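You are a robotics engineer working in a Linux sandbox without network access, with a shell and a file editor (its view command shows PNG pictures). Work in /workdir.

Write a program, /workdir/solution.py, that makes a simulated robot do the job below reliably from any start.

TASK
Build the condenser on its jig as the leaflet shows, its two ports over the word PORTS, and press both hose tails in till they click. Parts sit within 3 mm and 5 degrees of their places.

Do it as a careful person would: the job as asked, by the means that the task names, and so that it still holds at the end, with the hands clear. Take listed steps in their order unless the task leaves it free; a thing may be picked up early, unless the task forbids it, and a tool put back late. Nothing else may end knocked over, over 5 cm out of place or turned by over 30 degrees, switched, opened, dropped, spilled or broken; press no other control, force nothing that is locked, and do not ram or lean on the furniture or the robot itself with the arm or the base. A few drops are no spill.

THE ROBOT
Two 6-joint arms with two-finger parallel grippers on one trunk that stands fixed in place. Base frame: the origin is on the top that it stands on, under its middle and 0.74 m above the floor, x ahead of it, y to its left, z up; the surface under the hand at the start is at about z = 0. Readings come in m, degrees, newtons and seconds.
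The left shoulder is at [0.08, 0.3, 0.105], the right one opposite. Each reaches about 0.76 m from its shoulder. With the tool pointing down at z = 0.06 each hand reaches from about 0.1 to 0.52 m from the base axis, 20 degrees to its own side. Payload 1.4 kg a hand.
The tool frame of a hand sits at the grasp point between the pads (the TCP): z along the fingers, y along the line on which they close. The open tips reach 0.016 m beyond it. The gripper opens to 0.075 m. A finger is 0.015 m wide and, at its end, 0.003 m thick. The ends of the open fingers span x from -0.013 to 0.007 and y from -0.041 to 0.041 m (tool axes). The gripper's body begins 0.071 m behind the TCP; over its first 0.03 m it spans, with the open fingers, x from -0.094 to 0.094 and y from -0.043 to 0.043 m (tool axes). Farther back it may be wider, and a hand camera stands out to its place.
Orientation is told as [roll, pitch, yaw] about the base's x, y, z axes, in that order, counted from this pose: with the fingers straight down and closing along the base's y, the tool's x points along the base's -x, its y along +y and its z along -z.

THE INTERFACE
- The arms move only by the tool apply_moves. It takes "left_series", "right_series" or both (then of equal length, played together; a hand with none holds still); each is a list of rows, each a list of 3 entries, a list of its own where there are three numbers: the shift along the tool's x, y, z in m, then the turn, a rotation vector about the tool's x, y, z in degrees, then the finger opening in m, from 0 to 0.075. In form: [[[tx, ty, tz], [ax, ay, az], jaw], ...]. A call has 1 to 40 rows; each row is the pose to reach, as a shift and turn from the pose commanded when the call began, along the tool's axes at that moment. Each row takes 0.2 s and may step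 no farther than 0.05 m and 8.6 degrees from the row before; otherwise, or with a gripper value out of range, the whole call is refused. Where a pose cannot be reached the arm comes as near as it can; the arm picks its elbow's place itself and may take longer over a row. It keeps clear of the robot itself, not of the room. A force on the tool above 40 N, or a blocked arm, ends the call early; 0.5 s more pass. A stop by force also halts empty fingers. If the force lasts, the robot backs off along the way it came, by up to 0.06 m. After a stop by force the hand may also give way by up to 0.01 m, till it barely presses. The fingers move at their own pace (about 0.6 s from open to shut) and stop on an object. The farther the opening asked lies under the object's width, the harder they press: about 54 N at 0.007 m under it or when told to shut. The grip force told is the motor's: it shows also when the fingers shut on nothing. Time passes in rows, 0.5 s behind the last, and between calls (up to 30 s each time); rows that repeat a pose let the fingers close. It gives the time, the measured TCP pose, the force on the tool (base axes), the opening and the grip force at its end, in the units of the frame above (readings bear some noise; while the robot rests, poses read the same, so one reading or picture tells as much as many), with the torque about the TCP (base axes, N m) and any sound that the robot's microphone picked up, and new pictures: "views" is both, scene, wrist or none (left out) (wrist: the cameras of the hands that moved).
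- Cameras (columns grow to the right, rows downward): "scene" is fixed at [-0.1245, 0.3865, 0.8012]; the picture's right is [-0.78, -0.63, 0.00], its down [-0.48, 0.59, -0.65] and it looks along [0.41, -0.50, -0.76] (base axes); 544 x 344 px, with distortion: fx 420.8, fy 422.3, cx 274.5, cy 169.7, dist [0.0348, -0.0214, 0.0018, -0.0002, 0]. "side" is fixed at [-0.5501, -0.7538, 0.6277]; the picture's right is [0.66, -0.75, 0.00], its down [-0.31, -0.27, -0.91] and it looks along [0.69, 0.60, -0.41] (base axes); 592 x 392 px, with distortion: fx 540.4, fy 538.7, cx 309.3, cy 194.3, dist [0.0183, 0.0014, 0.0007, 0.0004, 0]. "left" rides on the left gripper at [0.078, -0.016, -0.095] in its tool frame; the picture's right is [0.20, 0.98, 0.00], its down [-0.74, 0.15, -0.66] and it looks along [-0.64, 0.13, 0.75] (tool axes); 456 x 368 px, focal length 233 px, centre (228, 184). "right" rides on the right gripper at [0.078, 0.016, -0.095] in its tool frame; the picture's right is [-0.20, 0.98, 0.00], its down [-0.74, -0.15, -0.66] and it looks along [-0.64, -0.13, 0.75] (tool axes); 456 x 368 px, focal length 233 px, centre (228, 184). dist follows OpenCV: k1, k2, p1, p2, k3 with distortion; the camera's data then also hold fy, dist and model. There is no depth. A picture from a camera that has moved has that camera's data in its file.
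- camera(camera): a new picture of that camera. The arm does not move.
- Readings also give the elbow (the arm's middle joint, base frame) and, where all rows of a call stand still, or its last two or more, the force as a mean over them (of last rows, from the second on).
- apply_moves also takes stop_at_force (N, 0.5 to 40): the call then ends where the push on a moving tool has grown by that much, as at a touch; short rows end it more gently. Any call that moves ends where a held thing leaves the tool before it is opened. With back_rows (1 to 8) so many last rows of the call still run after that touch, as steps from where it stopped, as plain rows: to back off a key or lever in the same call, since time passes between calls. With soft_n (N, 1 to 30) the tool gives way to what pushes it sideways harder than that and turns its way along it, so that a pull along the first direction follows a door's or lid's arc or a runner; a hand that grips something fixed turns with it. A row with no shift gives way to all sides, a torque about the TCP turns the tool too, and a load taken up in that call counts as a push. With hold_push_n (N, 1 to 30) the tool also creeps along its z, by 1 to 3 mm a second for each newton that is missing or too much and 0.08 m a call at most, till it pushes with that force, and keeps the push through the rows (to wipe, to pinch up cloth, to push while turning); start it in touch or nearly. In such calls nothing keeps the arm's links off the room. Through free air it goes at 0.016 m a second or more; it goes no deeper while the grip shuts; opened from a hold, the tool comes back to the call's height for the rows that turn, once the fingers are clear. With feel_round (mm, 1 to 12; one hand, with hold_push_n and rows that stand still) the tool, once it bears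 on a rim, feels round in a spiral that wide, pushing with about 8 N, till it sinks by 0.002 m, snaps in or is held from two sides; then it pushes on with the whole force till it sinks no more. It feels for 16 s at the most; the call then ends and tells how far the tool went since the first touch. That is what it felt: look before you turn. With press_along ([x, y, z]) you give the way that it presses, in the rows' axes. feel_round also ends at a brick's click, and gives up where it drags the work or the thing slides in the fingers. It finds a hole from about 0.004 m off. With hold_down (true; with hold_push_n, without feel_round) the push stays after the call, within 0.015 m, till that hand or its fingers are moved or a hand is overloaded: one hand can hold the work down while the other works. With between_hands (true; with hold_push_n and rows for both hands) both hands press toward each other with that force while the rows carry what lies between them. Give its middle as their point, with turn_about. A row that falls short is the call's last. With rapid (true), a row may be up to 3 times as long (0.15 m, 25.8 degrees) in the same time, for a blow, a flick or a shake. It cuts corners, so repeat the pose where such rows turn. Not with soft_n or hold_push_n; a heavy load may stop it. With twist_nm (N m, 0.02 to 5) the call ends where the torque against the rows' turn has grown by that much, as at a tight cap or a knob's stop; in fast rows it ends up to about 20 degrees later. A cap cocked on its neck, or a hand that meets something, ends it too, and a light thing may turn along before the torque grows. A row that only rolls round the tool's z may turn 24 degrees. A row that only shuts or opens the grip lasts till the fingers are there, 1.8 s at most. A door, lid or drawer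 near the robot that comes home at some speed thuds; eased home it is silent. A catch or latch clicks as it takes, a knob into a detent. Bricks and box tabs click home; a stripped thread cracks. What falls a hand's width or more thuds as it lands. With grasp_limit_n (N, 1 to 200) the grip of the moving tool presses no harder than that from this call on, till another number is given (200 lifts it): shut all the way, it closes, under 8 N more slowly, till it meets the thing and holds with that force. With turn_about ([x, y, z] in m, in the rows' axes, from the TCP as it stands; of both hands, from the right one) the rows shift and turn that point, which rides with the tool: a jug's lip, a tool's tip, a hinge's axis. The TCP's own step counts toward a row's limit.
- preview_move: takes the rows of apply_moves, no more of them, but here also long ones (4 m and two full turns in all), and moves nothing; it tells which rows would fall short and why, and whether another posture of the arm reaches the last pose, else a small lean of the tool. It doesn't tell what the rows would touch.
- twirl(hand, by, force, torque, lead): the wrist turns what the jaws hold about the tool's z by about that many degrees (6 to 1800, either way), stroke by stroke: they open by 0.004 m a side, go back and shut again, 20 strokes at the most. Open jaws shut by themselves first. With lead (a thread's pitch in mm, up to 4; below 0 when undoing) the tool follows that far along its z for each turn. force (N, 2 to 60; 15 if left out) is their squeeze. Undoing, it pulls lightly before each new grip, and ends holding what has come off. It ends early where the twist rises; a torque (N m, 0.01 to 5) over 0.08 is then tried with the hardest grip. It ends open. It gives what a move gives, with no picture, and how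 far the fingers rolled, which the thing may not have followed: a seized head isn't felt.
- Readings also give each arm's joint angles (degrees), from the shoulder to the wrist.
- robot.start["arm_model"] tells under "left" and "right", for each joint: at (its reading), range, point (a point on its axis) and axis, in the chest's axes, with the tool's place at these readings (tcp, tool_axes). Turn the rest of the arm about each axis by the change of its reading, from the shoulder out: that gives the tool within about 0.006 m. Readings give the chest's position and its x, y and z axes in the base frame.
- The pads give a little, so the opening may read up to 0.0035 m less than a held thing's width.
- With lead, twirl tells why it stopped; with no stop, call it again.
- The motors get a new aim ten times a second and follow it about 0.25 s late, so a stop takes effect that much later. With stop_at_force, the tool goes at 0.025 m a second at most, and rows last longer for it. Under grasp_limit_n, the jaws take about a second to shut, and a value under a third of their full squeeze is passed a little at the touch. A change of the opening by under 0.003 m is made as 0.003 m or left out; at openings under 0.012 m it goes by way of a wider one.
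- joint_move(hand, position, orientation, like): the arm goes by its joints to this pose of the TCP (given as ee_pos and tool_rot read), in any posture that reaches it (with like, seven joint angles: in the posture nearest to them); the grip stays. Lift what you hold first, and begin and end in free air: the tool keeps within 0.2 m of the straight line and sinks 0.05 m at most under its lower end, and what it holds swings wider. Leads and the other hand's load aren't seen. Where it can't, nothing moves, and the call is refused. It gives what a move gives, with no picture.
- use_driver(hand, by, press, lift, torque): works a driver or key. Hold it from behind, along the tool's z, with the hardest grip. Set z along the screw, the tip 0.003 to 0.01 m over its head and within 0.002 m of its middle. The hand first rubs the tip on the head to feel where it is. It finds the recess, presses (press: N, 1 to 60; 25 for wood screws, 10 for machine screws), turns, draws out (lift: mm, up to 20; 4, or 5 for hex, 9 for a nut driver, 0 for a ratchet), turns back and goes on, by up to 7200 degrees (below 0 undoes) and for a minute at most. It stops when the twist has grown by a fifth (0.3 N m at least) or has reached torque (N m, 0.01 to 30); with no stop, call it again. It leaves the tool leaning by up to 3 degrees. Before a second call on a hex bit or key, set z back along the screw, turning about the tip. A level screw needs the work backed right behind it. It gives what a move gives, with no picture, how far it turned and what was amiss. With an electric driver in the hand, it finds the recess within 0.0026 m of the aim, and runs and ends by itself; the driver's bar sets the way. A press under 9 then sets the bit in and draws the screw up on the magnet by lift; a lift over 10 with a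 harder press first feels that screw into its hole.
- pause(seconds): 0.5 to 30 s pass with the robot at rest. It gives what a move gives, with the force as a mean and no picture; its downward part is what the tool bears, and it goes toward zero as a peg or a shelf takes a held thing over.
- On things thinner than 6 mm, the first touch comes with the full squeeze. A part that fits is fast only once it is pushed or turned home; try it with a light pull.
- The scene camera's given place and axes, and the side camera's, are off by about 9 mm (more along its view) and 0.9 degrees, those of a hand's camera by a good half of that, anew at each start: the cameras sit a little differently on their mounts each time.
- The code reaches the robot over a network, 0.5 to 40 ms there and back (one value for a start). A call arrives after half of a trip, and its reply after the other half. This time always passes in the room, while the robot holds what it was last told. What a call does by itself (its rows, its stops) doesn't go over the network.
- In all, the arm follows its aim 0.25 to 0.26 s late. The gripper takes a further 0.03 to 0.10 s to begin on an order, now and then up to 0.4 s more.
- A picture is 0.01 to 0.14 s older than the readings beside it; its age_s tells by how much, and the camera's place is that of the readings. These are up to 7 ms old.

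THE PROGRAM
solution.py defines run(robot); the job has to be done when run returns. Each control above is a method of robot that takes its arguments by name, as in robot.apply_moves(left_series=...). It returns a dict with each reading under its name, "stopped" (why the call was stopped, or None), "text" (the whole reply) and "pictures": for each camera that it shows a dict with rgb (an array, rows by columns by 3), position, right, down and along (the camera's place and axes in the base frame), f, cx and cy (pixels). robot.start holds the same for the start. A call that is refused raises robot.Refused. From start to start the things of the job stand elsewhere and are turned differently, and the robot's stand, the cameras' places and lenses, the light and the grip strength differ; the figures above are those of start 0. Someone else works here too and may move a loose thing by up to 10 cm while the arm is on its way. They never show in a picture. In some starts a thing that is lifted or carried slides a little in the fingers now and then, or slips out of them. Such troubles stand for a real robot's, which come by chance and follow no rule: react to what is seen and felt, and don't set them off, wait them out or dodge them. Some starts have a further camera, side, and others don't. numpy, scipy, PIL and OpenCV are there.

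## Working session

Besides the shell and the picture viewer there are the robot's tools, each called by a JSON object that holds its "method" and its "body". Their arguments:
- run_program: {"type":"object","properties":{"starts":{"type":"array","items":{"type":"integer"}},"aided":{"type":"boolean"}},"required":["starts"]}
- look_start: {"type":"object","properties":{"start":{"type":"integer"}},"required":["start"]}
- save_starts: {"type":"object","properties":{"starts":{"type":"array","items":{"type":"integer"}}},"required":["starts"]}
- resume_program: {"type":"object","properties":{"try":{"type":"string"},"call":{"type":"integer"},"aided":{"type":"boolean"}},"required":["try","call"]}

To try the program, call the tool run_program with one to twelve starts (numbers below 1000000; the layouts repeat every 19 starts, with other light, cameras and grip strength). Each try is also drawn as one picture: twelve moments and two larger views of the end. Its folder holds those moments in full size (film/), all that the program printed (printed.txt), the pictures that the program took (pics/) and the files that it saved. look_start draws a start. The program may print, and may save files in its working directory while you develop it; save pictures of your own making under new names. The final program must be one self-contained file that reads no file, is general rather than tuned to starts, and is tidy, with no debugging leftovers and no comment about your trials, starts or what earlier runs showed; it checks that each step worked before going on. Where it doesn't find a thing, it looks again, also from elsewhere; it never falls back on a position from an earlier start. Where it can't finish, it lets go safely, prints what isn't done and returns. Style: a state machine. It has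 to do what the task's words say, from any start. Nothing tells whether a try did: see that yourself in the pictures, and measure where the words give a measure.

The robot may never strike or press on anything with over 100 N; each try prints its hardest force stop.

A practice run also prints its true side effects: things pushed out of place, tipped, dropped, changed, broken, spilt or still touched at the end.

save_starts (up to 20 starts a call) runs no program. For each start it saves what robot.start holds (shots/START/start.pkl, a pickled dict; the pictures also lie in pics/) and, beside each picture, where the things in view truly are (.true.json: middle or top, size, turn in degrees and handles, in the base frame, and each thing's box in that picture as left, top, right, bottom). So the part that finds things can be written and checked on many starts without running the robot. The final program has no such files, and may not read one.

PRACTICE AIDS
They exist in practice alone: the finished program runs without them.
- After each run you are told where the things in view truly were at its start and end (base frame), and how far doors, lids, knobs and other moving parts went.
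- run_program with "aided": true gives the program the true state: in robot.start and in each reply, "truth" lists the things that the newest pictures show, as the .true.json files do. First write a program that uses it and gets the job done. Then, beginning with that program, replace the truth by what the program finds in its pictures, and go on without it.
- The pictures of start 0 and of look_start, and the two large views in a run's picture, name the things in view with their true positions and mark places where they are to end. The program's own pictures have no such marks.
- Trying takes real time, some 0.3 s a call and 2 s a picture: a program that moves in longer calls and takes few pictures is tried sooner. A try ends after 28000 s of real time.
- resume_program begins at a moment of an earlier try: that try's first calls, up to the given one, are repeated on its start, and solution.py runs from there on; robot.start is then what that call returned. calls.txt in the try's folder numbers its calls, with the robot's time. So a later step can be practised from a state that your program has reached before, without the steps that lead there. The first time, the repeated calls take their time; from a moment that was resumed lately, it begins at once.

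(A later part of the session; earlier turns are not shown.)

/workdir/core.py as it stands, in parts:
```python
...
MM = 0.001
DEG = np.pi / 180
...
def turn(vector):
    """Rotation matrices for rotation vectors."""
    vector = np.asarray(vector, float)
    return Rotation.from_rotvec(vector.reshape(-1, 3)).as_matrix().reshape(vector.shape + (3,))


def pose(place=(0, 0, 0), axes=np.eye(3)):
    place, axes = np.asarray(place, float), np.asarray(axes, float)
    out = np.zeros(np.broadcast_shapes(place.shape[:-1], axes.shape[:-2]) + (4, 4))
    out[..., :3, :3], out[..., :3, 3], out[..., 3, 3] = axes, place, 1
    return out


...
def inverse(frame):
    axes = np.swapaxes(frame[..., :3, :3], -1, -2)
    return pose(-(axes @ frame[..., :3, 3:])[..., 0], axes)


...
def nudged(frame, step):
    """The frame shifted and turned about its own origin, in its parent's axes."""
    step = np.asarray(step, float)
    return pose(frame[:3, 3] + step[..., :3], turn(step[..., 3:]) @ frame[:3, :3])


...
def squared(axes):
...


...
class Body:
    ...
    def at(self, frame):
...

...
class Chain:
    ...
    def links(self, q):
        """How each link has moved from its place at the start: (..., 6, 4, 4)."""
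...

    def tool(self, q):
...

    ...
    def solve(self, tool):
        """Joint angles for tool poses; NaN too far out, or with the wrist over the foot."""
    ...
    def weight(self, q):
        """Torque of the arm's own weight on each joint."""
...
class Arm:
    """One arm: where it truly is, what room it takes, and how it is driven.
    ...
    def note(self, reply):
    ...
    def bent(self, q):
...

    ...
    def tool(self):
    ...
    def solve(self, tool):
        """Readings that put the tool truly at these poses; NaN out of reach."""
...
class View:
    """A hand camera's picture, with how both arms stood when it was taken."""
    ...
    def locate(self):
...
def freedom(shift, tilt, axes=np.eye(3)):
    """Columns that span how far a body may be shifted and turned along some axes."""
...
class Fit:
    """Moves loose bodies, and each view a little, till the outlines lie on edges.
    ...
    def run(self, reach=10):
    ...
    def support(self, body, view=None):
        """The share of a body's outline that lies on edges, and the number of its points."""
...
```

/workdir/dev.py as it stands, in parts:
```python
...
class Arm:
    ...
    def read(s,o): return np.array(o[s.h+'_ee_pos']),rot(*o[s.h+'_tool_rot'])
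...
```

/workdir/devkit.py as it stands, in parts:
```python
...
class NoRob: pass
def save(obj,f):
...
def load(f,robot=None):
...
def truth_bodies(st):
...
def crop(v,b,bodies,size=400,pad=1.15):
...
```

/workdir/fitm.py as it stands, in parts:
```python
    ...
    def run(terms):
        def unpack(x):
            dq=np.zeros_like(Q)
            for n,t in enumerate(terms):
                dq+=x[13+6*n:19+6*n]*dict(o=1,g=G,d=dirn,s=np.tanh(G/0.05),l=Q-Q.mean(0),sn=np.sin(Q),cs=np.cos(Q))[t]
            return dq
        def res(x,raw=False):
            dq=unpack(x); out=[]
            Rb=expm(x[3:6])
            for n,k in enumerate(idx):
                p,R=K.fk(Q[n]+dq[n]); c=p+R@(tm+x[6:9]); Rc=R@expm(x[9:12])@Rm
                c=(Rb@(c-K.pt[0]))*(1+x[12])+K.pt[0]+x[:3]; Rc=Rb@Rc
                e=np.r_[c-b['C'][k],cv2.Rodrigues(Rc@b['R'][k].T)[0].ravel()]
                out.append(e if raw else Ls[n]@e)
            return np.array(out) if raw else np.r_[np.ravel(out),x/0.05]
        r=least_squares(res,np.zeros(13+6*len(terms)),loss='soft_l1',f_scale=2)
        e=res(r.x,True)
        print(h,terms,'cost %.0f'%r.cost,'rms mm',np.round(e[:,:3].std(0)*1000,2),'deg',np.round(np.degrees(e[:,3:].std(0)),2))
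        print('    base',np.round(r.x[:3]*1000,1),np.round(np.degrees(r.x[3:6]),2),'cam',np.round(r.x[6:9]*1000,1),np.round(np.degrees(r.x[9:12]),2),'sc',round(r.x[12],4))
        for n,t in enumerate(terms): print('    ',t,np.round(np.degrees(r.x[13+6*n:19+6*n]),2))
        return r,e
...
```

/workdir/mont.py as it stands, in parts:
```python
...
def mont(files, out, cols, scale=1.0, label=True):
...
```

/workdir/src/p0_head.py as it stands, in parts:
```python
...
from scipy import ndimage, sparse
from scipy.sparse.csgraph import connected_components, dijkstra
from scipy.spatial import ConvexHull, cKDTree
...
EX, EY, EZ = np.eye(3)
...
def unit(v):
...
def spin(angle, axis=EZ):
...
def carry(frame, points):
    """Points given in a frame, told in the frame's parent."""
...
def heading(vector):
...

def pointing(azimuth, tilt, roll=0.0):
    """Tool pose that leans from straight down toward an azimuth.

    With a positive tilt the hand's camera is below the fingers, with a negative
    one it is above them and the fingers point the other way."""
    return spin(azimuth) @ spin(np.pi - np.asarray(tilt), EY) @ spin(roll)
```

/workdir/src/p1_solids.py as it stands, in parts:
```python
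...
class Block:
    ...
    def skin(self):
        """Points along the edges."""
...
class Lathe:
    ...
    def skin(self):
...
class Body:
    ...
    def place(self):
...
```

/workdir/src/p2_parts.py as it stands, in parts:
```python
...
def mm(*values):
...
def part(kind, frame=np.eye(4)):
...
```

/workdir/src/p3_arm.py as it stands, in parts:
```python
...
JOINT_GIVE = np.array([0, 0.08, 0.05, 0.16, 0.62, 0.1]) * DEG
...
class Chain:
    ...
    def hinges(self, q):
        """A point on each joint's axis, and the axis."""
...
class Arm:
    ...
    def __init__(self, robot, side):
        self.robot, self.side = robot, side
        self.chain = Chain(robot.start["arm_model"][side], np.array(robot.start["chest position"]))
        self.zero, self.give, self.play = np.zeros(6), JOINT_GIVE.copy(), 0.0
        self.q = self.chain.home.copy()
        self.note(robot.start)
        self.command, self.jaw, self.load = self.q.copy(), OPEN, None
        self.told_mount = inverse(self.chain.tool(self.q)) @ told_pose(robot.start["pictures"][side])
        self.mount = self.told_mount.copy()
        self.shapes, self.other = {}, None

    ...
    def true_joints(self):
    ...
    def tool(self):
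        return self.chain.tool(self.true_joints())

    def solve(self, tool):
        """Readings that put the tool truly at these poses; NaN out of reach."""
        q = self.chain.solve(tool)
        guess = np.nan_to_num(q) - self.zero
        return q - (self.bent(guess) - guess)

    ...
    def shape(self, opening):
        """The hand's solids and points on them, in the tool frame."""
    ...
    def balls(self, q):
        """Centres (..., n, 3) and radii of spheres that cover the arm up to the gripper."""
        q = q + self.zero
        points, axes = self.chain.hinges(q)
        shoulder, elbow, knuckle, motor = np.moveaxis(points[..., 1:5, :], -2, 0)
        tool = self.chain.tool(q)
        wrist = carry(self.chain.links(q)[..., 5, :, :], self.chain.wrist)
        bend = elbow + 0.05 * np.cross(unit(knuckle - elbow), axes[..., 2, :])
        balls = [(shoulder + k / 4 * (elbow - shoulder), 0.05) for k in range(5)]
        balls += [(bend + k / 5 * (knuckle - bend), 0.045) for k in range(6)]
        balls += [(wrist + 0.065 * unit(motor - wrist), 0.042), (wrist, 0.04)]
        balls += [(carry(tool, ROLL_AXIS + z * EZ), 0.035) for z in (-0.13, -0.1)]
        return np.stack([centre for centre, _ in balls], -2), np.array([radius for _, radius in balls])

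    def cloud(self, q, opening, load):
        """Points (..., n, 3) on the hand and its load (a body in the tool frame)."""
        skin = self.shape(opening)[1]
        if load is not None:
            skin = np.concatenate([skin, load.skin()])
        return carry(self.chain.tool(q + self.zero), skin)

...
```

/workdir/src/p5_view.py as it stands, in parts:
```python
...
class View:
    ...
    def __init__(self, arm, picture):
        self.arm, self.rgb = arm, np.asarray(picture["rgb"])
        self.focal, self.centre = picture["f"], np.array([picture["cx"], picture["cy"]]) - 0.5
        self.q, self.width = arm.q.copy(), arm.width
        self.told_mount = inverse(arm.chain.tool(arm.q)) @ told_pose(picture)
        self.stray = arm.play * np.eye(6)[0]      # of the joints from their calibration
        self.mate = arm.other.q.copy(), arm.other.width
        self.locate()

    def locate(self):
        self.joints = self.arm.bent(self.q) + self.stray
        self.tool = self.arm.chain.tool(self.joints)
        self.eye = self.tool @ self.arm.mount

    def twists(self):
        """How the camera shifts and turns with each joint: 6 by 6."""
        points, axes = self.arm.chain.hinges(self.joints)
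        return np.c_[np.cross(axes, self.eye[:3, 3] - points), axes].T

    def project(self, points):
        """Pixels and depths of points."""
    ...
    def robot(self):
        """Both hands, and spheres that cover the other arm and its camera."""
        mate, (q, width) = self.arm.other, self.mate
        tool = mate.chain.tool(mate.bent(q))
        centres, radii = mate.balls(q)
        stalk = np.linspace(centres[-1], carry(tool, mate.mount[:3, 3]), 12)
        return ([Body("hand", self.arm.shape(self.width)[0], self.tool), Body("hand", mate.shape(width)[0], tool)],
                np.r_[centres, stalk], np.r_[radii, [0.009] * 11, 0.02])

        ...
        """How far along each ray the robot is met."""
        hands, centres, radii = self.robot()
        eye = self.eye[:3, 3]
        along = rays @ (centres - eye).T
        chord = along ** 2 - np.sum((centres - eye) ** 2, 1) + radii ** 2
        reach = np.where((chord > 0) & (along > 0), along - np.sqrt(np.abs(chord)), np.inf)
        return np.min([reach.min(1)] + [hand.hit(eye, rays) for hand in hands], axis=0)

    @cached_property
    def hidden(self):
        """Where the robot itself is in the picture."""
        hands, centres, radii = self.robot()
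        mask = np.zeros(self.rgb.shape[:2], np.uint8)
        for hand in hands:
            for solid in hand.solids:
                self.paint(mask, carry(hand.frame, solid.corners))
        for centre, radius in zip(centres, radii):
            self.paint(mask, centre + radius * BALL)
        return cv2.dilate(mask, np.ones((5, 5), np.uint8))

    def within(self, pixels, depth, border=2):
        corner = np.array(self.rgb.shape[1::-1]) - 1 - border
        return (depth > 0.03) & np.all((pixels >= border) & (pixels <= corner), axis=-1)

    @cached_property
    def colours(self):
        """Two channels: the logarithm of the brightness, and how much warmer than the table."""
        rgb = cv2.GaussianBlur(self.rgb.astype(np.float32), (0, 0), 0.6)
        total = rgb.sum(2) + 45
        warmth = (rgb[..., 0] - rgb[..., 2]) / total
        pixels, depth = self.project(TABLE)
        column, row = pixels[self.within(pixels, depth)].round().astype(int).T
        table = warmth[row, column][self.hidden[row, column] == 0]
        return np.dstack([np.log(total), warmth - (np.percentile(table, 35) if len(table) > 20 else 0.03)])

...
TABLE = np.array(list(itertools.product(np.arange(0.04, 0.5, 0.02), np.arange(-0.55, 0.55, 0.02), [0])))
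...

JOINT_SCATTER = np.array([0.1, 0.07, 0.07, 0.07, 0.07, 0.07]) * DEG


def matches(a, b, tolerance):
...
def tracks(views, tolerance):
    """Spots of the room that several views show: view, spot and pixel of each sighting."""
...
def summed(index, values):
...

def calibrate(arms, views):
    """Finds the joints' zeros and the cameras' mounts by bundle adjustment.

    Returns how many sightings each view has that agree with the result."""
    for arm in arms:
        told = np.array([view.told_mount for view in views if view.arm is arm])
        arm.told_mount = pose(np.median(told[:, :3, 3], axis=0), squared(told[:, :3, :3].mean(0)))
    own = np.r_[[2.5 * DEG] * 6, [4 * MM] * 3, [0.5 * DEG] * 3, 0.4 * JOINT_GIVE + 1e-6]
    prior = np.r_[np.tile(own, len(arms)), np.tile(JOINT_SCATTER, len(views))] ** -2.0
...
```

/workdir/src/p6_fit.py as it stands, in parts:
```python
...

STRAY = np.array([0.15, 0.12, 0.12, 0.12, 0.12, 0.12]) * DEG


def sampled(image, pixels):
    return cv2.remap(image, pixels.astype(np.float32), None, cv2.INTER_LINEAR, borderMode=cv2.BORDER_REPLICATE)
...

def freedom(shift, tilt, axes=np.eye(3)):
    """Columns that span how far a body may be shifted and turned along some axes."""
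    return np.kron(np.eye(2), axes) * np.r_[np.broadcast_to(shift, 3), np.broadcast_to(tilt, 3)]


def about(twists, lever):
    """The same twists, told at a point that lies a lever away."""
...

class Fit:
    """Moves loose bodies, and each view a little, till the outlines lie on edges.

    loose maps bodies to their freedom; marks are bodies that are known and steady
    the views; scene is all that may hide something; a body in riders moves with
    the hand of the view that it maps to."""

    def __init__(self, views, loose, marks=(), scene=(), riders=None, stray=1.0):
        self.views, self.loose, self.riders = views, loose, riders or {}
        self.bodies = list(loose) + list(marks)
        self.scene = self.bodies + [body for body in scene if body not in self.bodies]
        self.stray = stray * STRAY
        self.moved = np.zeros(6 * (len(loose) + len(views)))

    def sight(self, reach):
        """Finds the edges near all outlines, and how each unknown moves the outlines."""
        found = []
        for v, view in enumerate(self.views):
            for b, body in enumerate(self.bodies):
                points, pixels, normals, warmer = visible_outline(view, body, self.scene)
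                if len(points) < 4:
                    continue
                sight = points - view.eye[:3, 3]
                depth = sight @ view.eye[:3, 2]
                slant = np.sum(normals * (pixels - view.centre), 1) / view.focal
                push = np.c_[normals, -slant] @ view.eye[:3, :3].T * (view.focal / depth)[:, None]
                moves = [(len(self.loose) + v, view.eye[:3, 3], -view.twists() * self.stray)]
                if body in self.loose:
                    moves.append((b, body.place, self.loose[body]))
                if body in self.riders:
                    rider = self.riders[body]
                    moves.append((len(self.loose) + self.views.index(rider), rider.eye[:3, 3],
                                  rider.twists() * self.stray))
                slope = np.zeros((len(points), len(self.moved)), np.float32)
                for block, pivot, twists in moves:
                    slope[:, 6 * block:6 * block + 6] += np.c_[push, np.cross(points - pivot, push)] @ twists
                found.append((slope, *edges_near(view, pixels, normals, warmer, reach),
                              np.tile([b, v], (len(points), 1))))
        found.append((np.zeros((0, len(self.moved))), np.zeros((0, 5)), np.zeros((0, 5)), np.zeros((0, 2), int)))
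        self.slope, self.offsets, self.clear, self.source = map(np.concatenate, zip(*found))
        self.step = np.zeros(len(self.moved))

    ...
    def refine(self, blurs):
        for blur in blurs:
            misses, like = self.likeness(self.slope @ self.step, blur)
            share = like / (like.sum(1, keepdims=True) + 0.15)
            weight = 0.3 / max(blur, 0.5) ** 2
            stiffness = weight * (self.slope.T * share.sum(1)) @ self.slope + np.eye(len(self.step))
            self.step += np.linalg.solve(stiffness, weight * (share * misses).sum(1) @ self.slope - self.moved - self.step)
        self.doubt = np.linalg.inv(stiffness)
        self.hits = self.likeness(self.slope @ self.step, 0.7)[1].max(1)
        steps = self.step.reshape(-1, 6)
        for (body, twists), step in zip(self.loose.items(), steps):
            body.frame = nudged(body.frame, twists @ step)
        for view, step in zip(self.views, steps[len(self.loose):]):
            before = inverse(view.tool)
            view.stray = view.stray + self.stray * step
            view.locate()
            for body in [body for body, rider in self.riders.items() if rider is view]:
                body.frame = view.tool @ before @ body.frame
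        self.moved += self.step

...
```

View /workdir/v/a.png

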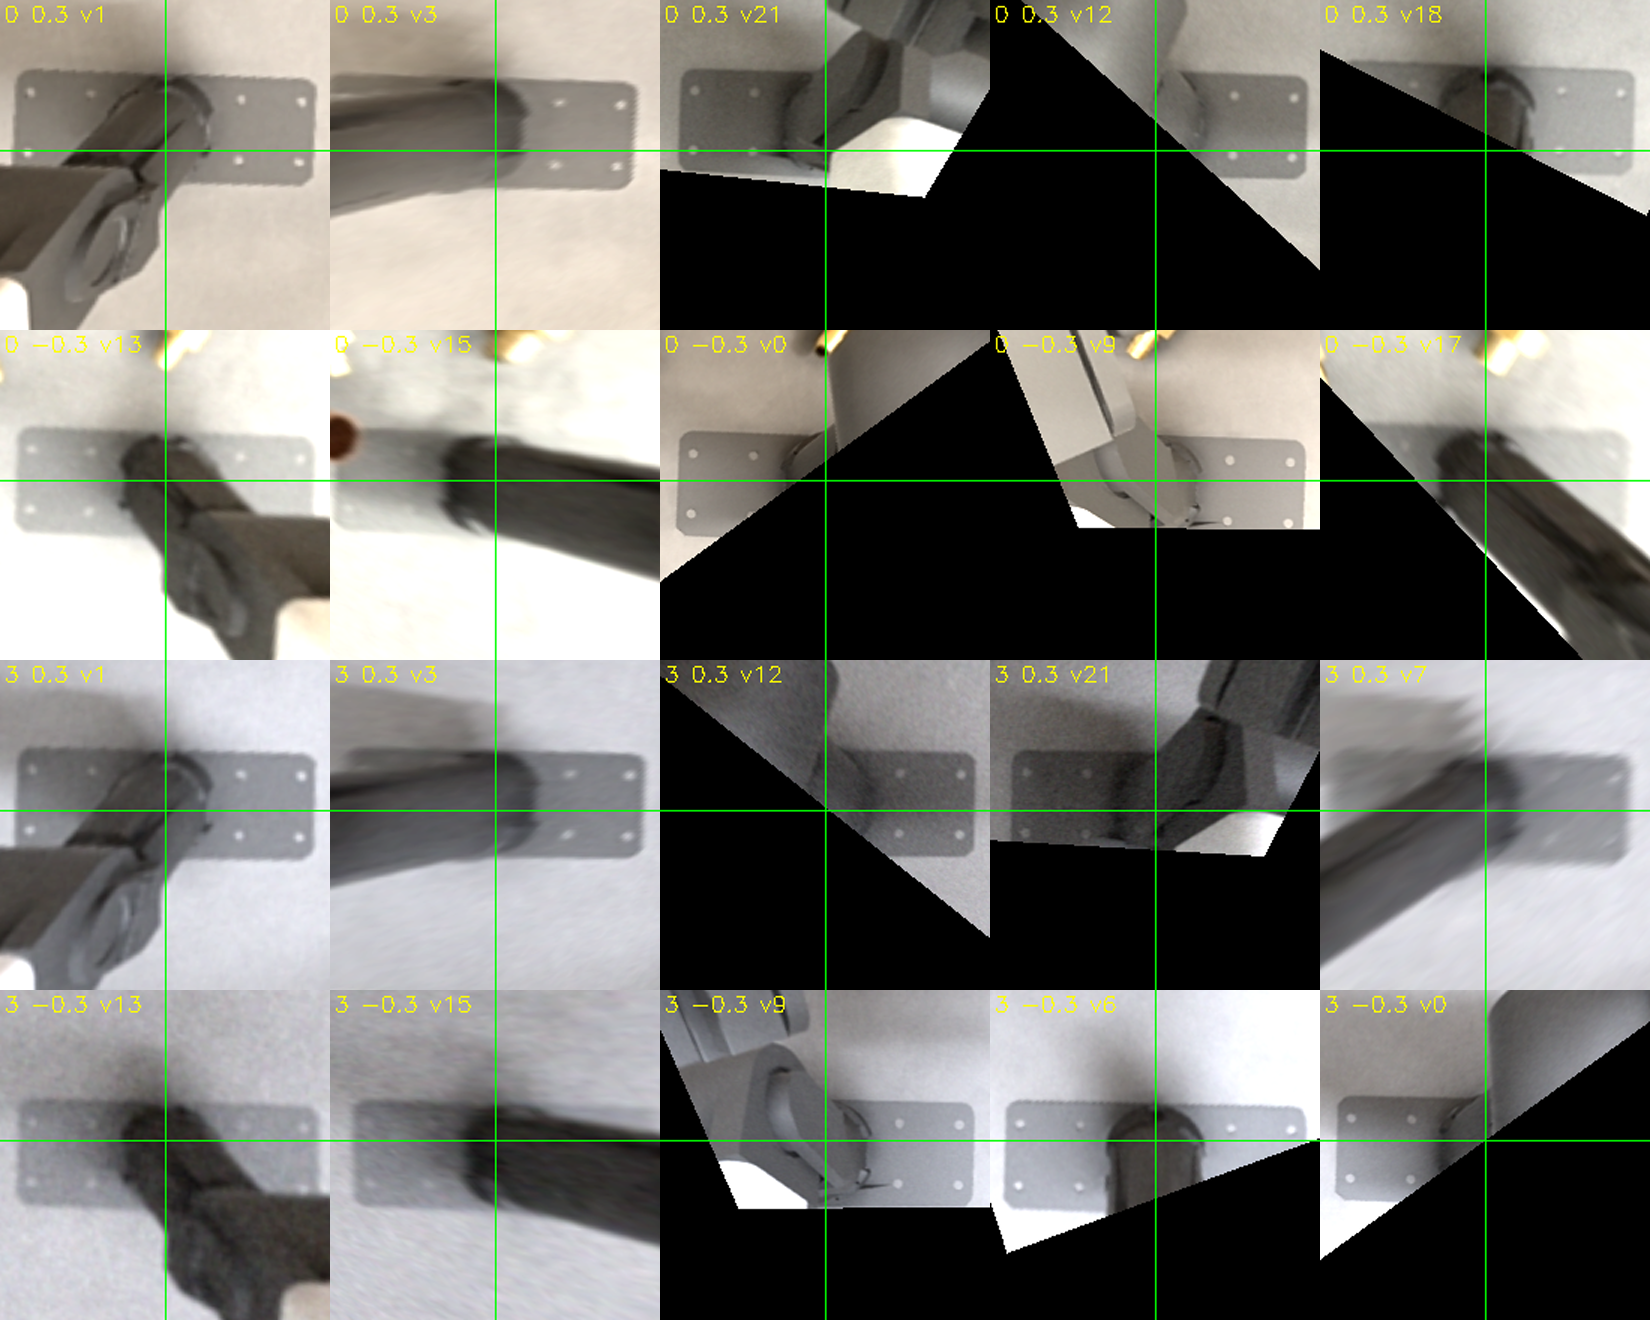

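```bash
cd /workdir && cat > t10.py <<'E'
from devkit import *
d=pickle.load(open('runs/005_start1/rec.pkl','rb')); b=pickle.load(open('runs/005_start1/rec.pkl.ba','rb'))
it=[i for i in d['items'] if i['tag']=='cal']
rob=NoRob(); rob.start=d['start']
A={s:Arm(rob,s) for s in('right','left')}; A['right'].other=A['left']; A['left'].other=A['right']
views=[]
for k,i in enumerate(it):
    a=A[i['h']]; a.note(i['o']); a.other.note(i['o'])
    v=View(a,i['pic']); v.k=k; v.qc=i['qc']; views.append(v)
for a in A.values():
    told=np.array([v.told_mount for v in views if v.arm is a]); a.told_mount=a.mount=pose(np.median(told[:,:3,3],axis=0),squared(told[:,:3,:3].mean(0)))
views=[v for v in views if b['n'][v.k]>30]
def setpose(v,E):
    v.stray=v.arm.chain.solve(E@inverse(v.arm.mount))-v.arm.bent(v.q); v.locate()
for v in views: setpose(v,pose(b['C'][v.k],b['R'][v.k]))
views=[v for v in views if np.isfinite(v.eye).all()]
for rep in range(2):
    B=truth_bodies(1); T=np.array([x.place for x in B]); P=[];Q=[]
    for x,t0 in zip(B,T):
        if x.kind in('leaflet','jacket','tail','cone'): continue
        f=Fit(views,{x:freedom([8*MM,8*MM,8*MM],[0,0,10*DEG])},scene=B,stray=0.01).run(14)
        print(x.kind,t0,(x.place-t0)*1000,np.round(f.support(x),2))
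    for x,t0 in zip(B,T):
        if x.kind in('leaflet',): continue
        if x.kind in('jacket','tail','cone'):
            f=Fit(views,{x:freedom([8*MM,8*MM,8*MM],[0,0,3*DEG])},scene=B,stray=0.01).run(14); print(x.kind,t0,(x.place-t0)*1000,np.round(f.support(x),2))
        if x.kind!='tail': P.append(x.place);Q.append(t0)
    P=np.array(P);Q=np.array(Q); R=squared((Q-Q.mean(0)).T@(P-P.mean(0))+1e-6*np.eye(3)); s=np.sum((Q-Q.mean(0))*((P-P.mean(0))@R.T))/np.sum((P-P.mean(0))**2)
    print('scale',s,'rot',Rotation.from_matrix(R).as_rotvec(degrees=True),((P-P.mean(0))@R.T*s+Q.mean(0)-Q).std(0)*1000)
    for v in views: setpose(v,pose(s*R@(v.eye[:3,3]-P.mean(0))+Q.mean(0),R@v.eye[:3,:3]))
    views=[v for v in views if np.isfinite(v.eye).all()]
save((A,views),'v/true1.pkl')
E
python3 t10.py
```

```text
tube [0.29 0.16 0.02] [-0.74 -1.29  2.58] [   0.41 1704.  ]
tube [0.29 0.11 0.02] [-1.68 -1.55  3.16] [   0.39 1919.  ]
tube [0.28 0.07 0.02] [-1.1  -0.7   3.39] [   0.4 1881. ]
tube [0.27 0.02 0.02] [-0.33 -1.24  3.6 ] [   0.39 1799.  ]
collar [0.48 0.25 0.  ] [-3.52  0.35 -2.45] [   0.39 4505.  ]
collar [0.47 0.14 0.  ] [-3.01  1.32 -2.28] [   0.39 6906.  ]
board [0.28 0.09 0.  ] [-2.41 -1.98  3.25] [   0.48 2857.  ]
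jacket [ 0.46 -0.2   0.  ] [ 0.2   1.53 -1.55] [   0.44 6922.  ]
cone [ 0.34 -0.24  0.  ] [-0.73  0.31  2.64] [   0.28 2260.  ]
tail [ 0.26 -0.16  0.01] [-2.55 -0.37  4.96] [  0.35 738.  ]
tail [ 0.18 -0.34  0.01] [ 0.21 -1.57  5.39] [  0.34 217.  ]
scale 1.0028214577767223 rot [ 0.11 -1.7  -0.43] [0.64 0.58 0.2 ]
tube [0.29 0.16 0.02] [-1.19 -0.19 -0.08] [   0.46 1702.  ]
tube [0.29 0.11 0.02] [-2.28 -0.61  0.08] [   0.44 1927.  ]
tube [0.28 0.07 0.02] [-2.16  0.1  -0.01] [   0.42 1860.  ]
tube [0.27 0.02 0.02] [-1.38 -0.57 -0.25] [   0.43 1787.  ]
collar [0.48 0.25 0.  ] [-0.41  0.36  0.62] [   0.44 5073.  ]
collar [0.47 0.14 0.  ] [-0.79  1.01  0.6 ] [   0.43 7763.  ]
board [0.28 0.09 0.  ] [-1.07 -0.54 -0.05] [   0.53 2821.  ]
jacket [ 0.46 -0.2   0.  ] [-1.71  0.45  0.17] [   0.43 7440.  ]
cone [ 0.34 -0.24  0.  ] [-1.17 -0.16 -0.18] [   0.26 2254.  ]
tail [ 0.26 -0.16  0.01] [-3.22 -0.06  0.23] [  0.35 726.  ]
tail [ 0.18 -0.34  0.01] [-1.81 -1.26 -2.14] [  0.33 206.  ]
scale 0.9990581133630868 rot [-0.06  0.19 -0.02] [0.54 0.51 0.08]
```

```bash
cd /workdir && cat > t11.py <<'E'
from devkit import *
from scipy.optimize import least_squares
A,views=load('v/true1.pkl')
k6=np.r_[[1000]*3,[57.3]*3]
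for h,a in A.items():
    V=[v for v in views if v.arm is a]; Q=np.array([v.q for v in V]); E=np.array([v.eye for v in V]); W=a.chain.weight(Q)
    dirn=np.array([np.sign(v.qc-u.qc) for v,u in zip(V,[V[0]]+V)])
    def run(terms):
        n=dict(o=6,g=6,m=6,bt=3,br=3,l=6,sc=12,d=6,len=12,ax=18)
        def res(x,raw=False):
            p={};i=0
            for t in terms: p[t]=x[i:i+n[t]]; i+=n[t]
            q=Q+p['o']+p['g']*W
            if 'l' in p: q=q+p['l']*(Q-a.chain.home)
            if 'd' in p: q=q+p['d']*dirn
            if 'sc' in p: q=q+p['sc'][:6]*np.sin(Q)+p['sc'][6:]*np.cos(Q)
            T=a.chain.tool(q)@nudged(a.told_mount,p['m'])
            if 'len' in p:
                L=a.chain.links(q)
                for j in range(4): T[:,:3,3]+=L[:,j,:3,:3]@p['len'][3*j:3*j+3]
            if 'br' in p: T=pose(a.chain.points[0])@pose(axes=turn(p['br']))@pose(-a.chain.points[0])@T
            if 'bt' in p: T=pose(p['bt'])@T
            e=np.c_[T[:,:3,3]-E[:,:3,3],Rotation.from_matrix(T[:,:3,:3]@np.swapaxes(E[:,:3,:3],1,2)).as_rotvec()]
            if raw: return e,p
            return np.r_[(e/[.001,.001,.001,.002,.002,.002]).ravel(),x/0.03]
        r=least_squares(res,np.zeros(sum(n[t] for t in terms)),loss='soft_l1'); e,p=res(r.x,True)
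        print(h,terms,'cost %.0f'%r.cost,np.sqrt((e**2).mean(0))*k6)
        for t in p: print('     ',t,p[t]*(k6 if t=='m' else 1000 if t in('bt','len') else 57.3))
    for t in (['o','g','m'],['o','g','m','bt'],['o','g','m','bt','br'],['o','g','m','sc'],['o','g','m','len'],['o','g','m','bt','br','len']): run(t)
    print(np.degrees(Q).min(0),np.degrees(Q).max(0))
E
python3 t11.py
```

```text
right ['o', 'g', 'm'] cost 289 [3.15 3.49 2.71 0.25 0.28 0.2 ]
      o [ 0.69 -2.75  3.23 -3.94  0.45 -0.78]
      g [ 0.    0.19 -0.13  0.52 -0.56  0.27]
      m [ 3.95  1.67 -4.65  0.45  0.03 -0.79]
right ['o', 'g', 'm', 'bt'] cost 106 [0.7  0.99 1.44 0.2  0.15 0.19]
      o [-0.15 -0.55 -1.39 -2.27  0.2  -1.17]
      g [-0.    0.08  0.2   0.06 -0.6   0.27]
      m [ 3.25 -1.78  2.86  0.27 -0.03 -1.15]
      bt [-13.17   3.29  -0.45]
right ['o', 'g', 'm', 'bt', 'br'] cost 68 [0.61 1.02 0.92 0.14 0.13 0.14]
      o [-0.02 -0.28 -1.25 -2.11 -0.12 -1.  ]
      g [0.   0.08 0.21 0.04 0.68 2.38]
      m [ 3.42 -1.77  3.67  0.22  0.11 -0.98]
      bt [-9.85  1.66 -0.84]
      br [-0.16 -0.86 -0.02]
right ['o', 'g', 'm', 'sc'] cost 265 [2.57 3.23 2.63 0.24 0.29 0.16]
      o [-0.64 -5.05  6.1  -3.64 -0.36 -0.75]
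      g [ 0.    0.77 -1.07  0.4  -3.53  2.87]
      m [ 3.72  1.22 -4.29  0.5  -0.02 -0.76]
      sc [ 0.78 -3.95  2.   -0.41  0.91 -0.    1.37 -0.73  0.17  0.73  1.57  0.02]
right ['o', 'g', 'm', 'len'] cost 179 [2.13 2.91 1.6  0.19 0.14 0.19]
      o [-0.08 -1.5  -1.61 -1.65  0.22 -1.13]
      g [-0.    0.1   0.28  0.09 -0.63  0.23]
      m [ 3.07 -0.77 -8.83  0.3  -0.02 -1.12]
      len [ -6.41   1.58   2.31   4.1    1.67   1.44  -2.96   1.61  -1.36  -2.89   1.61 -16.62]
right ['o', 'g', 'm', 'bt', 'br', 'len'] cost 65 [0.57 1.02 0.84 0.14 0.13 0.14]
      o [-0.   -1.22 -1.34 -1.41 -0.12 -0.98]
      g [0.   0.08 0.27 0.01 0.61 2.33]
      m [ 3.38 -1.8   4.18  0.23  0.11 -0.95]
      bt [-10.68   2.02  -0.61]
      br [-0.19 -0.85 -0.  ]
      len [ 2.27 -0.23 -0.45  3.42 -0.22 -2.19 -2.25 -0.27 -2.45  1.27 -0.24  0.79]
[ -31.01  -47.18   52.83   32.32   50.53 -106.12] [ 55.09  23.36 115.59  84.29 123.11  93.68]
left ['o', 'g', 'm'] cost 158 [1.51 1.31 1.74 0.27 0.14 0.24]
      o [-0.19 -0.03 -0.94  0.5  -0.32 -1.65]
      g [ 0.    0.05  0.17  0.3  -0.8  -0.01]
      m [ 5.65 -2.75  3.03  0.59  0.08  1.69]
left ['o', 'g', 'm', 'bt'] cost 132 [1.38 0.75 1.69 0.21 0.14 0.23]
      o [-0.56 -0.25 -0.08  0.03 -0.42 -1.81]
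      g [ 0.    0.05  0.15  0.26 -1.07 -0.34]
      m [ 5.48 -0.91  0.76  0.68  0.11  1.81]
      bt [-0.35 -3.92  0.86]
left ['o', 'g', 'm', 'bt', 'br'] cost 60 [1.04 0.74 0.75 0.07 0.1  0.15]
      o [-0.14  0.25  0.16  0.62 -0.93 -1.47]
      g [-0.    0.03  0.05  0.32  0.49  1.53]
      m [ 5.72 -0.95  1.02  0.61  0.22  1.47]
      bt [ 5.92 -1.62 -1.79]
      br [ 0.21 -1.22  0.15]
left ['o', 'g', 'm', 'sc'] cost 147 [1.51 1.24 1.75 0.24 0.14 0.22]
      o [-0.47  0.54 -0.67  0.6  -1.42 -1.68]
      g [ 0.   -0.09  0.22  0.17 -2.49 -1.49]
      m [ 5.84 -2.67  3.24  0.59  0.13  1.72]
      sc [ 0.22  0.84 -0.63 -0.09  1.19 -0.14  0.21  0.14  0.06  0.28  0.68  0.12]
left ['o', 'g', 'm', 'len'] cost 129 [1.31 0.79 1.66 0.2  0.14 0.23]
      o [-0.66 -0.14 -0.15 -0.12 -0.44 -1.84]
      g [-0.    0.04  0.18  0.25 -1.19 -0.02]
      m [ 5.69 -1.2   2.04  0.7   0.13  1.85]
      len [-1.07 -0.94 -1.36  0.47 -0.96  0.02  1.16 -0.96  2.24  1.07 -0.96  0.68]
left ['o', 'g', 'm', 'bt', 'br', 'len'] cost 58 [1.06 0.67 0.69 0.08 0.09 0.14]
      o [-0.14  0.44  0.44  0.44 -0.91 -1.47]
      g [-0.    0.04 -0.01  0.37  0.66  1.63]
      m [ 5.6  -0.97  0.02  0.59  0.23  1.47]
      bt [ 6.83 -2.82  0.15]
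      br [ 0.15 -1.27  0.14]
      len [-2.53  0.12  0.   -0.51  0.11 -1.1   0.84  0.09 -0.44 -0.77  0.11 -0.74]
[-17.66 -36.    47.38  39.32  55.8  -94.88] [ 79.35  32.64 127.16  82.57 134.11  87.72]
```

```bash
cd /workdir
python3 - <<'E'
p='src/p3_arm.py'; s=open(p).read()
s=s.replace("self.zero, self.give, self.play = np.zeros(6), JOINT_GIVE.copy(), 0.0","self.base, self.zero, self.give, self.play = np.eye(4), np.zeros(6), JOINT_GIVE.copy(), 0.0")
s=s.replace("""        return self.chain.tool(self.true_joints())""","""        return self.base @ self.chain.tool(self.true_joints())""")
s=s.replace("""        q = self.chain.solve(tool)
        guess""","""        q = self.chain.solve(inverse(self.base) @ tool)
        guess""")
s=s.replace("""        q = q + self.zero
        points, axes""","""        q = self.bent(q)
        points, axes""")
s=s.replace("""        return np.stack([centre for centre, _ in balls], -2), np.array([radius for _, radius in balls])""","""        centres, radii = zip(*balls)
        return carry(self.base, np.stack(centres, -2)), np.array(radii)""")
s=s.replace("return carry(self.chain.tool(q + self.zero), skin)","return carry(self.base @ self.chain.tool(self.bent(q)), skin)")
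open(p,'w').write(s)

p='src/p5_view.py'; s=open(p).read()
s=s.replace("self.tool = self.arm.chain.tool(self.joints)","self.tool = self.arm.base @ self.arm.chain.tool(self.joints)")
s=s.replace("""        points, axes = self.arm.chain.hinges(self.joints)
""","""        points, axes = self.arm.chain.hinges(self.joints)
        points, axes = carry(self.arm.base, points), axes @ self.arm.base[:3, :3].T
""")
s=s.replace("tool = mate.chain.tool(mate.bent(q))","tool = mate.base @ mate.chain.tool(mate.bent(q))")
s=s.replace("""        return np.dstack([np.log(total), warmth - (np.percentile(table, 35) if len(table) > 20 else 0.03)])""","""        return channels - (np.percentile(table, 35, axis=0) if len(table) > 20 else (6, 0.03)).astype(np.float32)""")
a=s.index("    @cached_property\n    def colours"); b=s.index("    @cached_property\n    def slopes")
s=s[:a]+'''    @cached_property
    def colours(self):
        """Two channels: how much brighter (a logarithm) and how much warmer than the table."""
        rgb = cv2.GaussianBlur(self.rgb.astype(np.float32), (0, 0), 0.6)
        total = rgb.sum(2) + 45
        channels = np.dstack([np.log(total), (rgb[..., 0] - rgb[..., 2]) / total])
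        pixels, depth = self.project(TABLE)
        column, row = pixels[self.within(pixels, depth)].round().astype(int).T
        table = channels[row, column][self.hidden[row, column] == 0]
        return channels - np.float32(np.percentile(table, 35, axis=0) if len(table) > 20 else (6, 0.03))

'''+s[b:]
a=s.index("def calibrate(")
s=s[:a]+'''class Calibration:
    """Each arm's foot, joint zeros, camera mount and sag, with each view's stray."""

    def __init__(self, arms, views):
        self.arms, self.views = arms, views
        for arm in arms:
            told = np.array([view.told_mount for view in views if view.arm is arm])
            arm.told_mount = pose(np.median(told[:, :3, 3], axis=0), squared(told[:, :3, :3].mean(0)))
        own = np.r_[[7 * MM] * 3, [0.7 * DEG] * 3, [1.8 * DEG] * 6, [5 * MM] * 3, [0.5 * DEG] * 3,
                    0.25 * JOINT_GIVE + 1e-6]
        self.spread = np.r_[np.tile(own, len(arms)), np.tile(JOINT_SCATTER, len(views))]
        self.values = np.zeros(len(self.spread))
        self.root = np.diag(self.spread)      # of the values' covariance
        self.plays = np.array([view.play * np.eye(6)[0] for view in views])
        self.move(0 * self.values)

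    def move(self, step):
        self.values += self.root @ step
        shared, strays = np.split(self.values, [24 * len(self.arms)])
        for arm, (base, zero, mount, give) in zip(self.arms, shared.reshape(-1, 4, 6)):
            foot = pose(arm.chain.points[0])
            arm.base, arm.mount = nudged(foot, base) @ inverse(foot), nudged(arm.told_mount, mount)
            arm.zero, arm.give = zero.copy(), JOINT_GIVE + give
        for view, stray in zip(self.views, self.plays + strays.reshape(-1, 6)):
            view.stray = stray
            view.locate()

    def twists(self):
        """How each camera shifts and turns with a step."""
        twists = np.zeros((len(self.views), 6, len(self.values)))
        for k, view in enumerate(self.views):
            arm, joints = view.arm, view.twists()
            own, stray = 24 * self.arms.index(arm), 24 * len(self.arms) + 6 * k
            twists[k, :, own:own + 24] = np.c_[about(np.eye(6), view.eye[:3, 3] - arm.chain.points[0]), joints,
                                               freedom(1, 1, view.tool[:3, :3]), joints * arm.chain.weight(view.q)]
            twists[k, :, stray:stray + 6] = joints
        return twists @ self.root

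    def adjust(self):
        """Bundle adjustment on the room's texture; tells how many sightings agree in each view."""
        focal, centre, count = self.views[0].focal, self.views[0].centre, len(self.views)
        for step, tolerance in enumerate([30, 20, 12, 8, 5, 3, 2, 1.5, 1, 1, 2, 1.5, 1] + [0.7] * 6):
            if step in (0, 10):
                seen_in, spot, pixels = tracks(self.views, 3 if step else 60)
                if len(spot) < 100:
                    return np.zeros(count)
            eyes = np.array([view.eye for view in self.views])[seen_in]
            if step <= 10:
                rays = unit(np.einsum("nij,nj->ni", eyes[:, :3, :3], np.c_[(pixels - centre) / focal, 0 * spot + 1]))
                across = np.eye(3) - rays[:, :, None] * rays[:, None]
                spots = np.linalg.solve(summed(spot, across) + 1e-9 * np.eye(3),
                                        summed(spot, across @ eyes[:, :3, 3:]))[..., 0]
            sight = spots[spot] - eyes[:, :3, 3]
            local = np.einsum("nji,nj->ni", eyes[:, :3, :3], sight)
            depth = np.maximum(local[:, 2:], 0.05)
            miss = centre + focal * local[:, :2] / depth - pixels
            size = np.linalg.norm(miss, axis=1)
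            weight = (local[:, 2] > 0.05) / (tolerance ** 2 + size ** 2)
            by_local = focal / depth[..., None] * np.concatenate(
                [np.broadcast_to(np.eye(2), (len(spot), 2, 2)), -(local[:, :2] / depth)[..., None]], 2)
            by_spot = by_local @ np.swapaxes(eyes[:, :3, :3], 1, 2)
            slopes = np.concatenate([-by_spot, np.cross(by_spot, sight[:, None]), by_spot, miss[..., None]], 2)
            normal = np.swapaxes(slopes, 1, 2) @ slopes * weight[:, None, None]

            # The spots are eliminated, which leaves equations for the cameras alone.
            cameras, ties = np.zeros((count, 6, 10)), np.zeros((len(spots), count, 6, 3))
            np.add.at(cameras, seen_in, normal[:, :6])
            np.add.at(ties, (spot, seen_in), normal[:, :6, 6:9])
            ties, own = ties.reshape(len(spots), -1, 3), summed(spot, normal[:, 6:9])
            loose = np.linalg.inv(own[:, :, 6:9] + 10 * np.eye(3))
            stiffness = block_diag(*cameras[:, :, :6]) - np.tensordot(ties @ loose, ties, ([0, 2], [0, 2]))
            pull = cameras[:, :, 9].ravel() - np.einsum("pij,pj->i", ties @ loose, own[:, :, 9])
            twists = self.twists().reshape(6 * count, -1)
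            stiffness = twists.T @ stiffness @ twists + np.eye(len(self.values))
            change = -np.linalg.solve(stiffness, twists.T @ pull + self.values / self.spread)
            spots -= (loose @ (own[:, :, 9] + (twists @ change) @ ties)[..., None])[..., 0]
            self.move(change)
        self.root = self.root @ np.linalg.cholesky(np.linalg.inv(stiffness))
        return np.bincount(seen_in, size < 1, count)


class Strays:
    """Lets the joints of each view stand a little off their calibration."""

    def __init__(self, views, size=1.0):
        self.views, self.spread = views, size * STRAY

    def move(self, step):
        for view, stray in zip(self.views, step.reshape(-1, 6)):
            view.stray = view.stray + self.spread * stray
            view.locate()

    def twists(self):
        return block_diag(*(view.twists() * self.spread for view in self.views)).reshape(len(self.views), 6, -1)

'''
s=s.replace("JOINT_SCATTER = np.array([0.1, 0.07, 0.07, 0.07, 0.07, 0.07]) * DEG\n","JOINT_SCATTER = np.array([0.1, 0.07, 0.07, 0.07, 0.07, 0.07]) * DEG\nSTRAY = 1.6 * JOINT_SCATTER\n")
s=s.replace("self.q, self.width = arm.q.copy(), arm.width","self.q, self.play, self.width = arm.q.copy(), arm.play, arm.width")
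open(p,'w').write(s)

p='src/p6_fit.py'; s=open(p).read()
s=s.replace("STRAY = np.array([0.15, 0.12, 0.12, 0.12, 0.12, 0.12]) * DEG\n\n\n","")
a=s.index("def freedom("); b=s.index("class Fit:")
helpers=s[a:b]; s=s[:a]+s[b:]
h=open('src/p0_head.py').read()
h=h.replace("def pointing(",helpers+"def pointing(").replace("from scipy.sparse.csgraph","from scipy.linalg import block_diag\nfrom scipy.sparse.csgraph")
open('src/p0_head.py','w').write(h)
s=s.replace('''    """Moves loose bodies, and each view a little, till the outlines lie on edges.
''','''    """Moves loose bodies, and the views of a rig a little, till the outlines lie on edges.
''')
s=s.replace('''    def __init__(self, views, loose, marks=(), scene=(), riders=None, stray=1.0):
        self.views, self.loose, self.riders = views, loose, riders or {}''','''    def __init__(self, rig, loose, marks=(), scene=(), riders=None):
        self.rig, self.views, self.loose, self.riders = rig, rig.views, loose, riders or {}''')
s=s.replace('''        self.stray = stray * STRAY
        self.moved = np.zeros(6 * (len(loose) + len(views)))
''','''        self.first = 6 * len(loose)      # of the rig's unknowns
        self.moved = np.zeros(self.first + rig.twists().shape[2])
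''')
s=s.replace("        found = []\n        for v,","        found, cameras = [], self.rig.twists()\n        for v,")
a=s.index("                moves = [(len(self.loose) + v"); b=s.index("                found.append((slope,")
s=s[:a]+'''                by_twist = np.c_[push, np.cross(points - body.place, push)]
                twists = np.zeros((6, len(self.moved)))
                twists[:, self.first:] -= about(cameras[v], body.place - view.eye[:3, 3])
                if body in self.loose:
                    twists[:, 6 * b:6 * b + 6] = self.loose[body]
                if body in self.riders:
                    rider = self.riders[body]
                    twists[:, self.first:] += about(cameras[self.views.index(rider)], body.place - rider.eye[:3, 3])
'''+s[b:].replace("found.append((slope,","found.append((by_twist @ twists,",1)
a=s.index("        steps = self.step.reshape(-1, 6)"); b=s.index("        self.moved += self.step")
s=s[:a]+'''        for (body, twists), step in zip(self.loose.items(), self.step.reshape(-1, 6)):
            body.frame = nudged(body.frame, twists @ step)
        grips = {body: inverse(view.tool) @ body.frame for body, view in self.riders.items()}
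        self.rig.move(self.step[self.first:])
        for body, grip in grips.items():
            body.frame = self.riders[body].tool @ grip
'''+s[b:]
open(p,'w').write(s)
E
cat > src/p7_find.py <<'E'

# ---------------------------------------------------------- finding things

CELL = 4 * MM
LEVELS = mm(9, 24, 44, 60, 90, 120)


class Map:
    """How warm the views agree that the room over the table is, and how bright the table."""

    def __init__(self, views):
        self.xs, self.ys = np.arange(-0.04, 0.72, CELL), np.arange(-0.64, 0.56, CELL)
        self.warm = []
        for level in LEVELS:
            points = np.dstack(np.meshgrid(self.xs, self.ys, level, indexing="ij"))
            colours, shown = [], []
            for view in views:
                pixels, depth = view.project(points)
                colours.append(sampled(view.colours, pixels))
                shown.append(view.within(pixels, depth) & (sampled(view.hidden, pixels) == 0))
            colours, shown = np.array(colours), np.array(shown)
            warm = np.clip((colours[..., 1] - 0.03) / 0.07, 0, 1)
            self.warm.append(((warm * shown).sum(0) / (shown.sum(0) + 0.3)) ** 2)
            if level == LEVELS[0]:
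                self.light = [(np.clip(colours[..., 0], -0.4, 0.6) * shown).sum(0) / (shown.sum(0) + 0.3)]

    def peaks(self, layers, stencil, size, yaws):
        """Frames where a stencil (+1, 0 or -1 for points in its frame) matches, best first."""
        span = np.arange(-round(size / CELL), round(size / CELL) + 1) * CELL
        points = np.stack(np.meshgrid(span, span, LEVELS[:len(layers)], indexing="ij"), -1)
        scores = []
        for yaw in yaws:
            signs = stencil(carry(spin(-yaw), points))
            weights = (signs > 0) / np.sum(signs > 0) - (signs < 0) / np.sum(signs < 0)
            scores.append(sum(cv2.filter2D(layer, -1, weights[..., k]) for k, layer in enumerate(layers)))
        best, yaw = np.max(scores, axis=0), np.argmax(scores, axis=0)
        cells = np.argwhere((best == ndimage.maximum_filter(best, 7)) & (best > 0.15))
        return [(best[i, j], pose((self.xs[i], self.ys[j], 0)) @ spin(yaws[yaw[i, j]]))
                for i, j in sorted(cells, key=lambda cell: -best[tuple(cell)])]

    def guesses(self, kind, rest=np.eye(4)):
        """Likely places of a kind of thing that rests in a certain way."""
        body = part(kind, rest)
        size = np.linalg.norm(body.skin()[:, :2], axis=1).max() + 20 * MM

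        def solid(points):
            gap = body.gap(points)
            return (gap < -1 * MM) * 1.0 - ((gap > 6 * MM) & (gap < 20 * MM))

        def label(points):
            off = np.abs(points[..., :2] - LABEL[:2]) - LABEL[2:]
            return (off.max(-1) < -1 * MM) * 1.0 - ((off.max(-1) > 3 * MM) & (np.abs(points[..., :2]).max(-1) < 0.06))

        def foot(points):
            gap = body.gap(points)
            return ((gap < -2 * MM) * 1.0 - ((gap > 4 * MM) & (gap < 20 * MM))) * (points[..., 0] < -0.07)

        if kind == "jig":
            found = self.peaks(self.light, label, size, np.arange(0, 360, 10) * DEG)
        elif kind == "leaflet":
            found = self.peaks(self.light, foot, size, np.arange(-30, 31, 3) * DEG)
        else:
            round_ = kind in ("tube", "collar", "cone") and rest[2, 2] > 0.9
            found = self.peaks(self.warm, solid, size, np.arange(0, 1 if round_ else 360, 10) * DEG)
        return [(score, part(kind, frame @ rest)) for score, frame in found]

E
cat >> src/p2_parts.py <<'E'

LABEL = mm(48, 0, 7.5, 25)      # its middle on the jig, and its half sides
LYING = pose(mm(13.5, 0, 9.5)) @ spin(90 * DEG, EY)

E
python3 build.py; cat > t12.py <<'E'
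from devkit import *
from mont import mont
out=[]
for st in map(int,sys.argv[1:]):
    arms,views,log=load(f'runs/007_start{st}/survey.pkl')
    for a in arms: a.base=np.eye(4)
    for v in views: v.play=v.stray[0]
    cal=Calibration(arms,views); print(cal.adjust().sum()); save(cal,f'runs/007_start{st}/cal.pkl')
    t=time.time(); M=Map(views); print('map',time.time()-t)
    T=truth_bodies(st)
    for kind in ('board','jacket','cone','collar','tail','jig','leaflet'):
        t=time.time(); g=M.guesses(kind,LYING if kind=='tail' else np.eye(4))
        print(kind,round(time.time()-t,1),[(round(float(s),2),*[int(x) for x in (b.place[:2]*1000)],min([int(np.linalg.norm(x.place-b.place)*1000) for x in T if x.kind==kind] or [int(np.degrees(heading(b.frame[:,0])))])) for s,b in g[:4]])
    out+=[cv2.cvtColor(np.clip(x*255,0,255).astype(np.uint8)[::-1,::-1],cv2.COLOR_GRAY2BGR) for x in (M.warm[0],M.warm[3],M.light[0]+0.4)]
mont(out,'v/a.png',3,2)
E
python3 t12.py 0 3 12 15
```

```text
1591.0
map 0.986997127532959
board 1.3 [(0.52, 347, 88, 9), (0.37, 367, -7, 107), (0.16, 399, -135, 239), (0.15, 283, -303, 404)]
jacket 1.0 [(0.7, 295, -247, 7), (0.42, 111, -95, 233), (0.39, 347, 80, 324), (0.39, 107, 96, 385)]
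cone 0.0 [(0.65, 295, -247, 243), (0.52, 107, -95, 1), (0.45, 103, 100, 196), (0.36, 375, -75, 270)]
collar 0.0 [(0.67, 375, -75, 8), (0.61, 107, -95, 197), (0.59, 103, 100, 6), (0.5, 331, 156, 227)]
tail 0.9 [(0.79, 174, -312, 4), (0.61, 91, -91, 103), (0.6, 168, -167, 5), (0.51, 303, -227, 150)]
jig 0.3 [(0.53, 423, -63, 0), (0.44, 51, -291, 150), (0.43, 423, 104, -10), (0.41, 243, -55, 180)]
leaflet 0.3 [(0.37, 547, -39, 13), (0.27, -8, -299, 622), (0.27, 7, -359, 636), (0.26, 3, -335, 628)]
1903.0
map 1.0388758182525635
board 1.5 [(0.57, 447, 60, 8), (0.3, 387, 140, 92), (0.23, 583, -555, 639), (0.2, 191, -131, 325)]
jacket 1.1 [(0.61, 411, -303, 8), (0.41, 179, -91, 313), (0.39, 427, 100, 397), (0.35, 563, -507, 257)]
cone 0.0 [(0.54, 411, -303, 260), (0.48, 179, -91, 573), (0.45, 563, -507, 15), (0.4, 327, 168, 717)]
collar 0.0 [(0.73, 327, 172, 4), (0.68, 175, -95, 7), (0.6, 567, -511, 571), (0.51, 467, -11, 234)]
tail 1.0 [(0.79, 235, -197, 3), (0.73, 320, -407, 9), (0.59, 492, -19, 308), (0.58, 437, 154, 401)]
jig 0.3 [(0.52, 339, -139, -170), (0.47, 555, -427, 59), (0.46, 503, -7, -10), (0.45, 523, -371, 0)]
leaflet 0.2 [(0.39, 635, -187, 19), (0.25, 3, -311, 659), (0.25, 11, -355, 662), (0.24, 7, -335, 661)]
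1538.0
map 0.871758222579956
board 1.0 [(0.56, 403, 104, 10), (0.18, 427, -287, 395), (0.17, 227, 308, 273), (0.17, 215, 340, 305)]
jacket 0.8 [(0.73, 419, -235, 10), (0.46, 287, -347, 183), (0.39, 155, 44, 388), (0.38, 383, 140, 374)]
cone 0.0 [(0.65, 419, -235, 164), (0.57, 287, -347, 10), (0.48, 155, 44, 415), (0.43, 231, 292, 642)]
collar 0.0 [(0.71, 287, -351, 417), (0.7, 231, 296, 8), (0.66, 155, 44, 11), (0.52, 435, 32, 269)]
tail 1.1 [(0.67, 88, -75, 11), (0.59, 285, -166, 8), (0.58, 304, -340, 175), (0.57, 462, 26, 255)]
jig 0.3 [(0.51, 459, -235, 0), (0.48, 279, -55, 180), (0.45, 467, 140, -30), (0.42, 35, -299, 150)]
leaflet 0.2 [(0.41, 579, -55, 19), (0.2, 63, 524, 784), (0.2, -12, -219, 634), (0.18, 0, -279, 641)]
1316.0
map 1.144909143447876
board 1.0 [(0.52, 367, 80, 11), (0.26, 211, -175, 292), (0.19, 563, 108, 196), (0.19, 535, 60, 165)]
jacket 0.8 [(0.58, 379, -287, 7), (0.48, 231, -239, 156), (0.4, 355, 120, 415), (0.38, 195, -111, 258)]
cone 0.0 [(0.59, 231, -239, 6), (0.49, 379, -287, 154), (0.44, 195, -115, 134), (0.42, 535, 64, 434)]
collar 0.0 [(0.75, 535, 64, 11), (0.71, 231, -239, 124), (0.63, 195, -115, 5), (0.54, 351, 152, 212)]
tail 0.9 [(0.68, 301, -306, 5), (0.6, 160, -372, 4), (0.58, 240, -256, 78), (0.56, 369, 174, 490)]
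jig 0.2 [(0.55, 343, -147, 180), (0.45, 59, -307, -170), (0.45, 243, -143, 0), (0.44, -20, 500, 59)]
leaflet 0.2 [(0.37, 599, -275, 11), (0.26, -8, -307, 616), (0.25, 15, -391, 601), (0.22, -12, -183, 628)]
```

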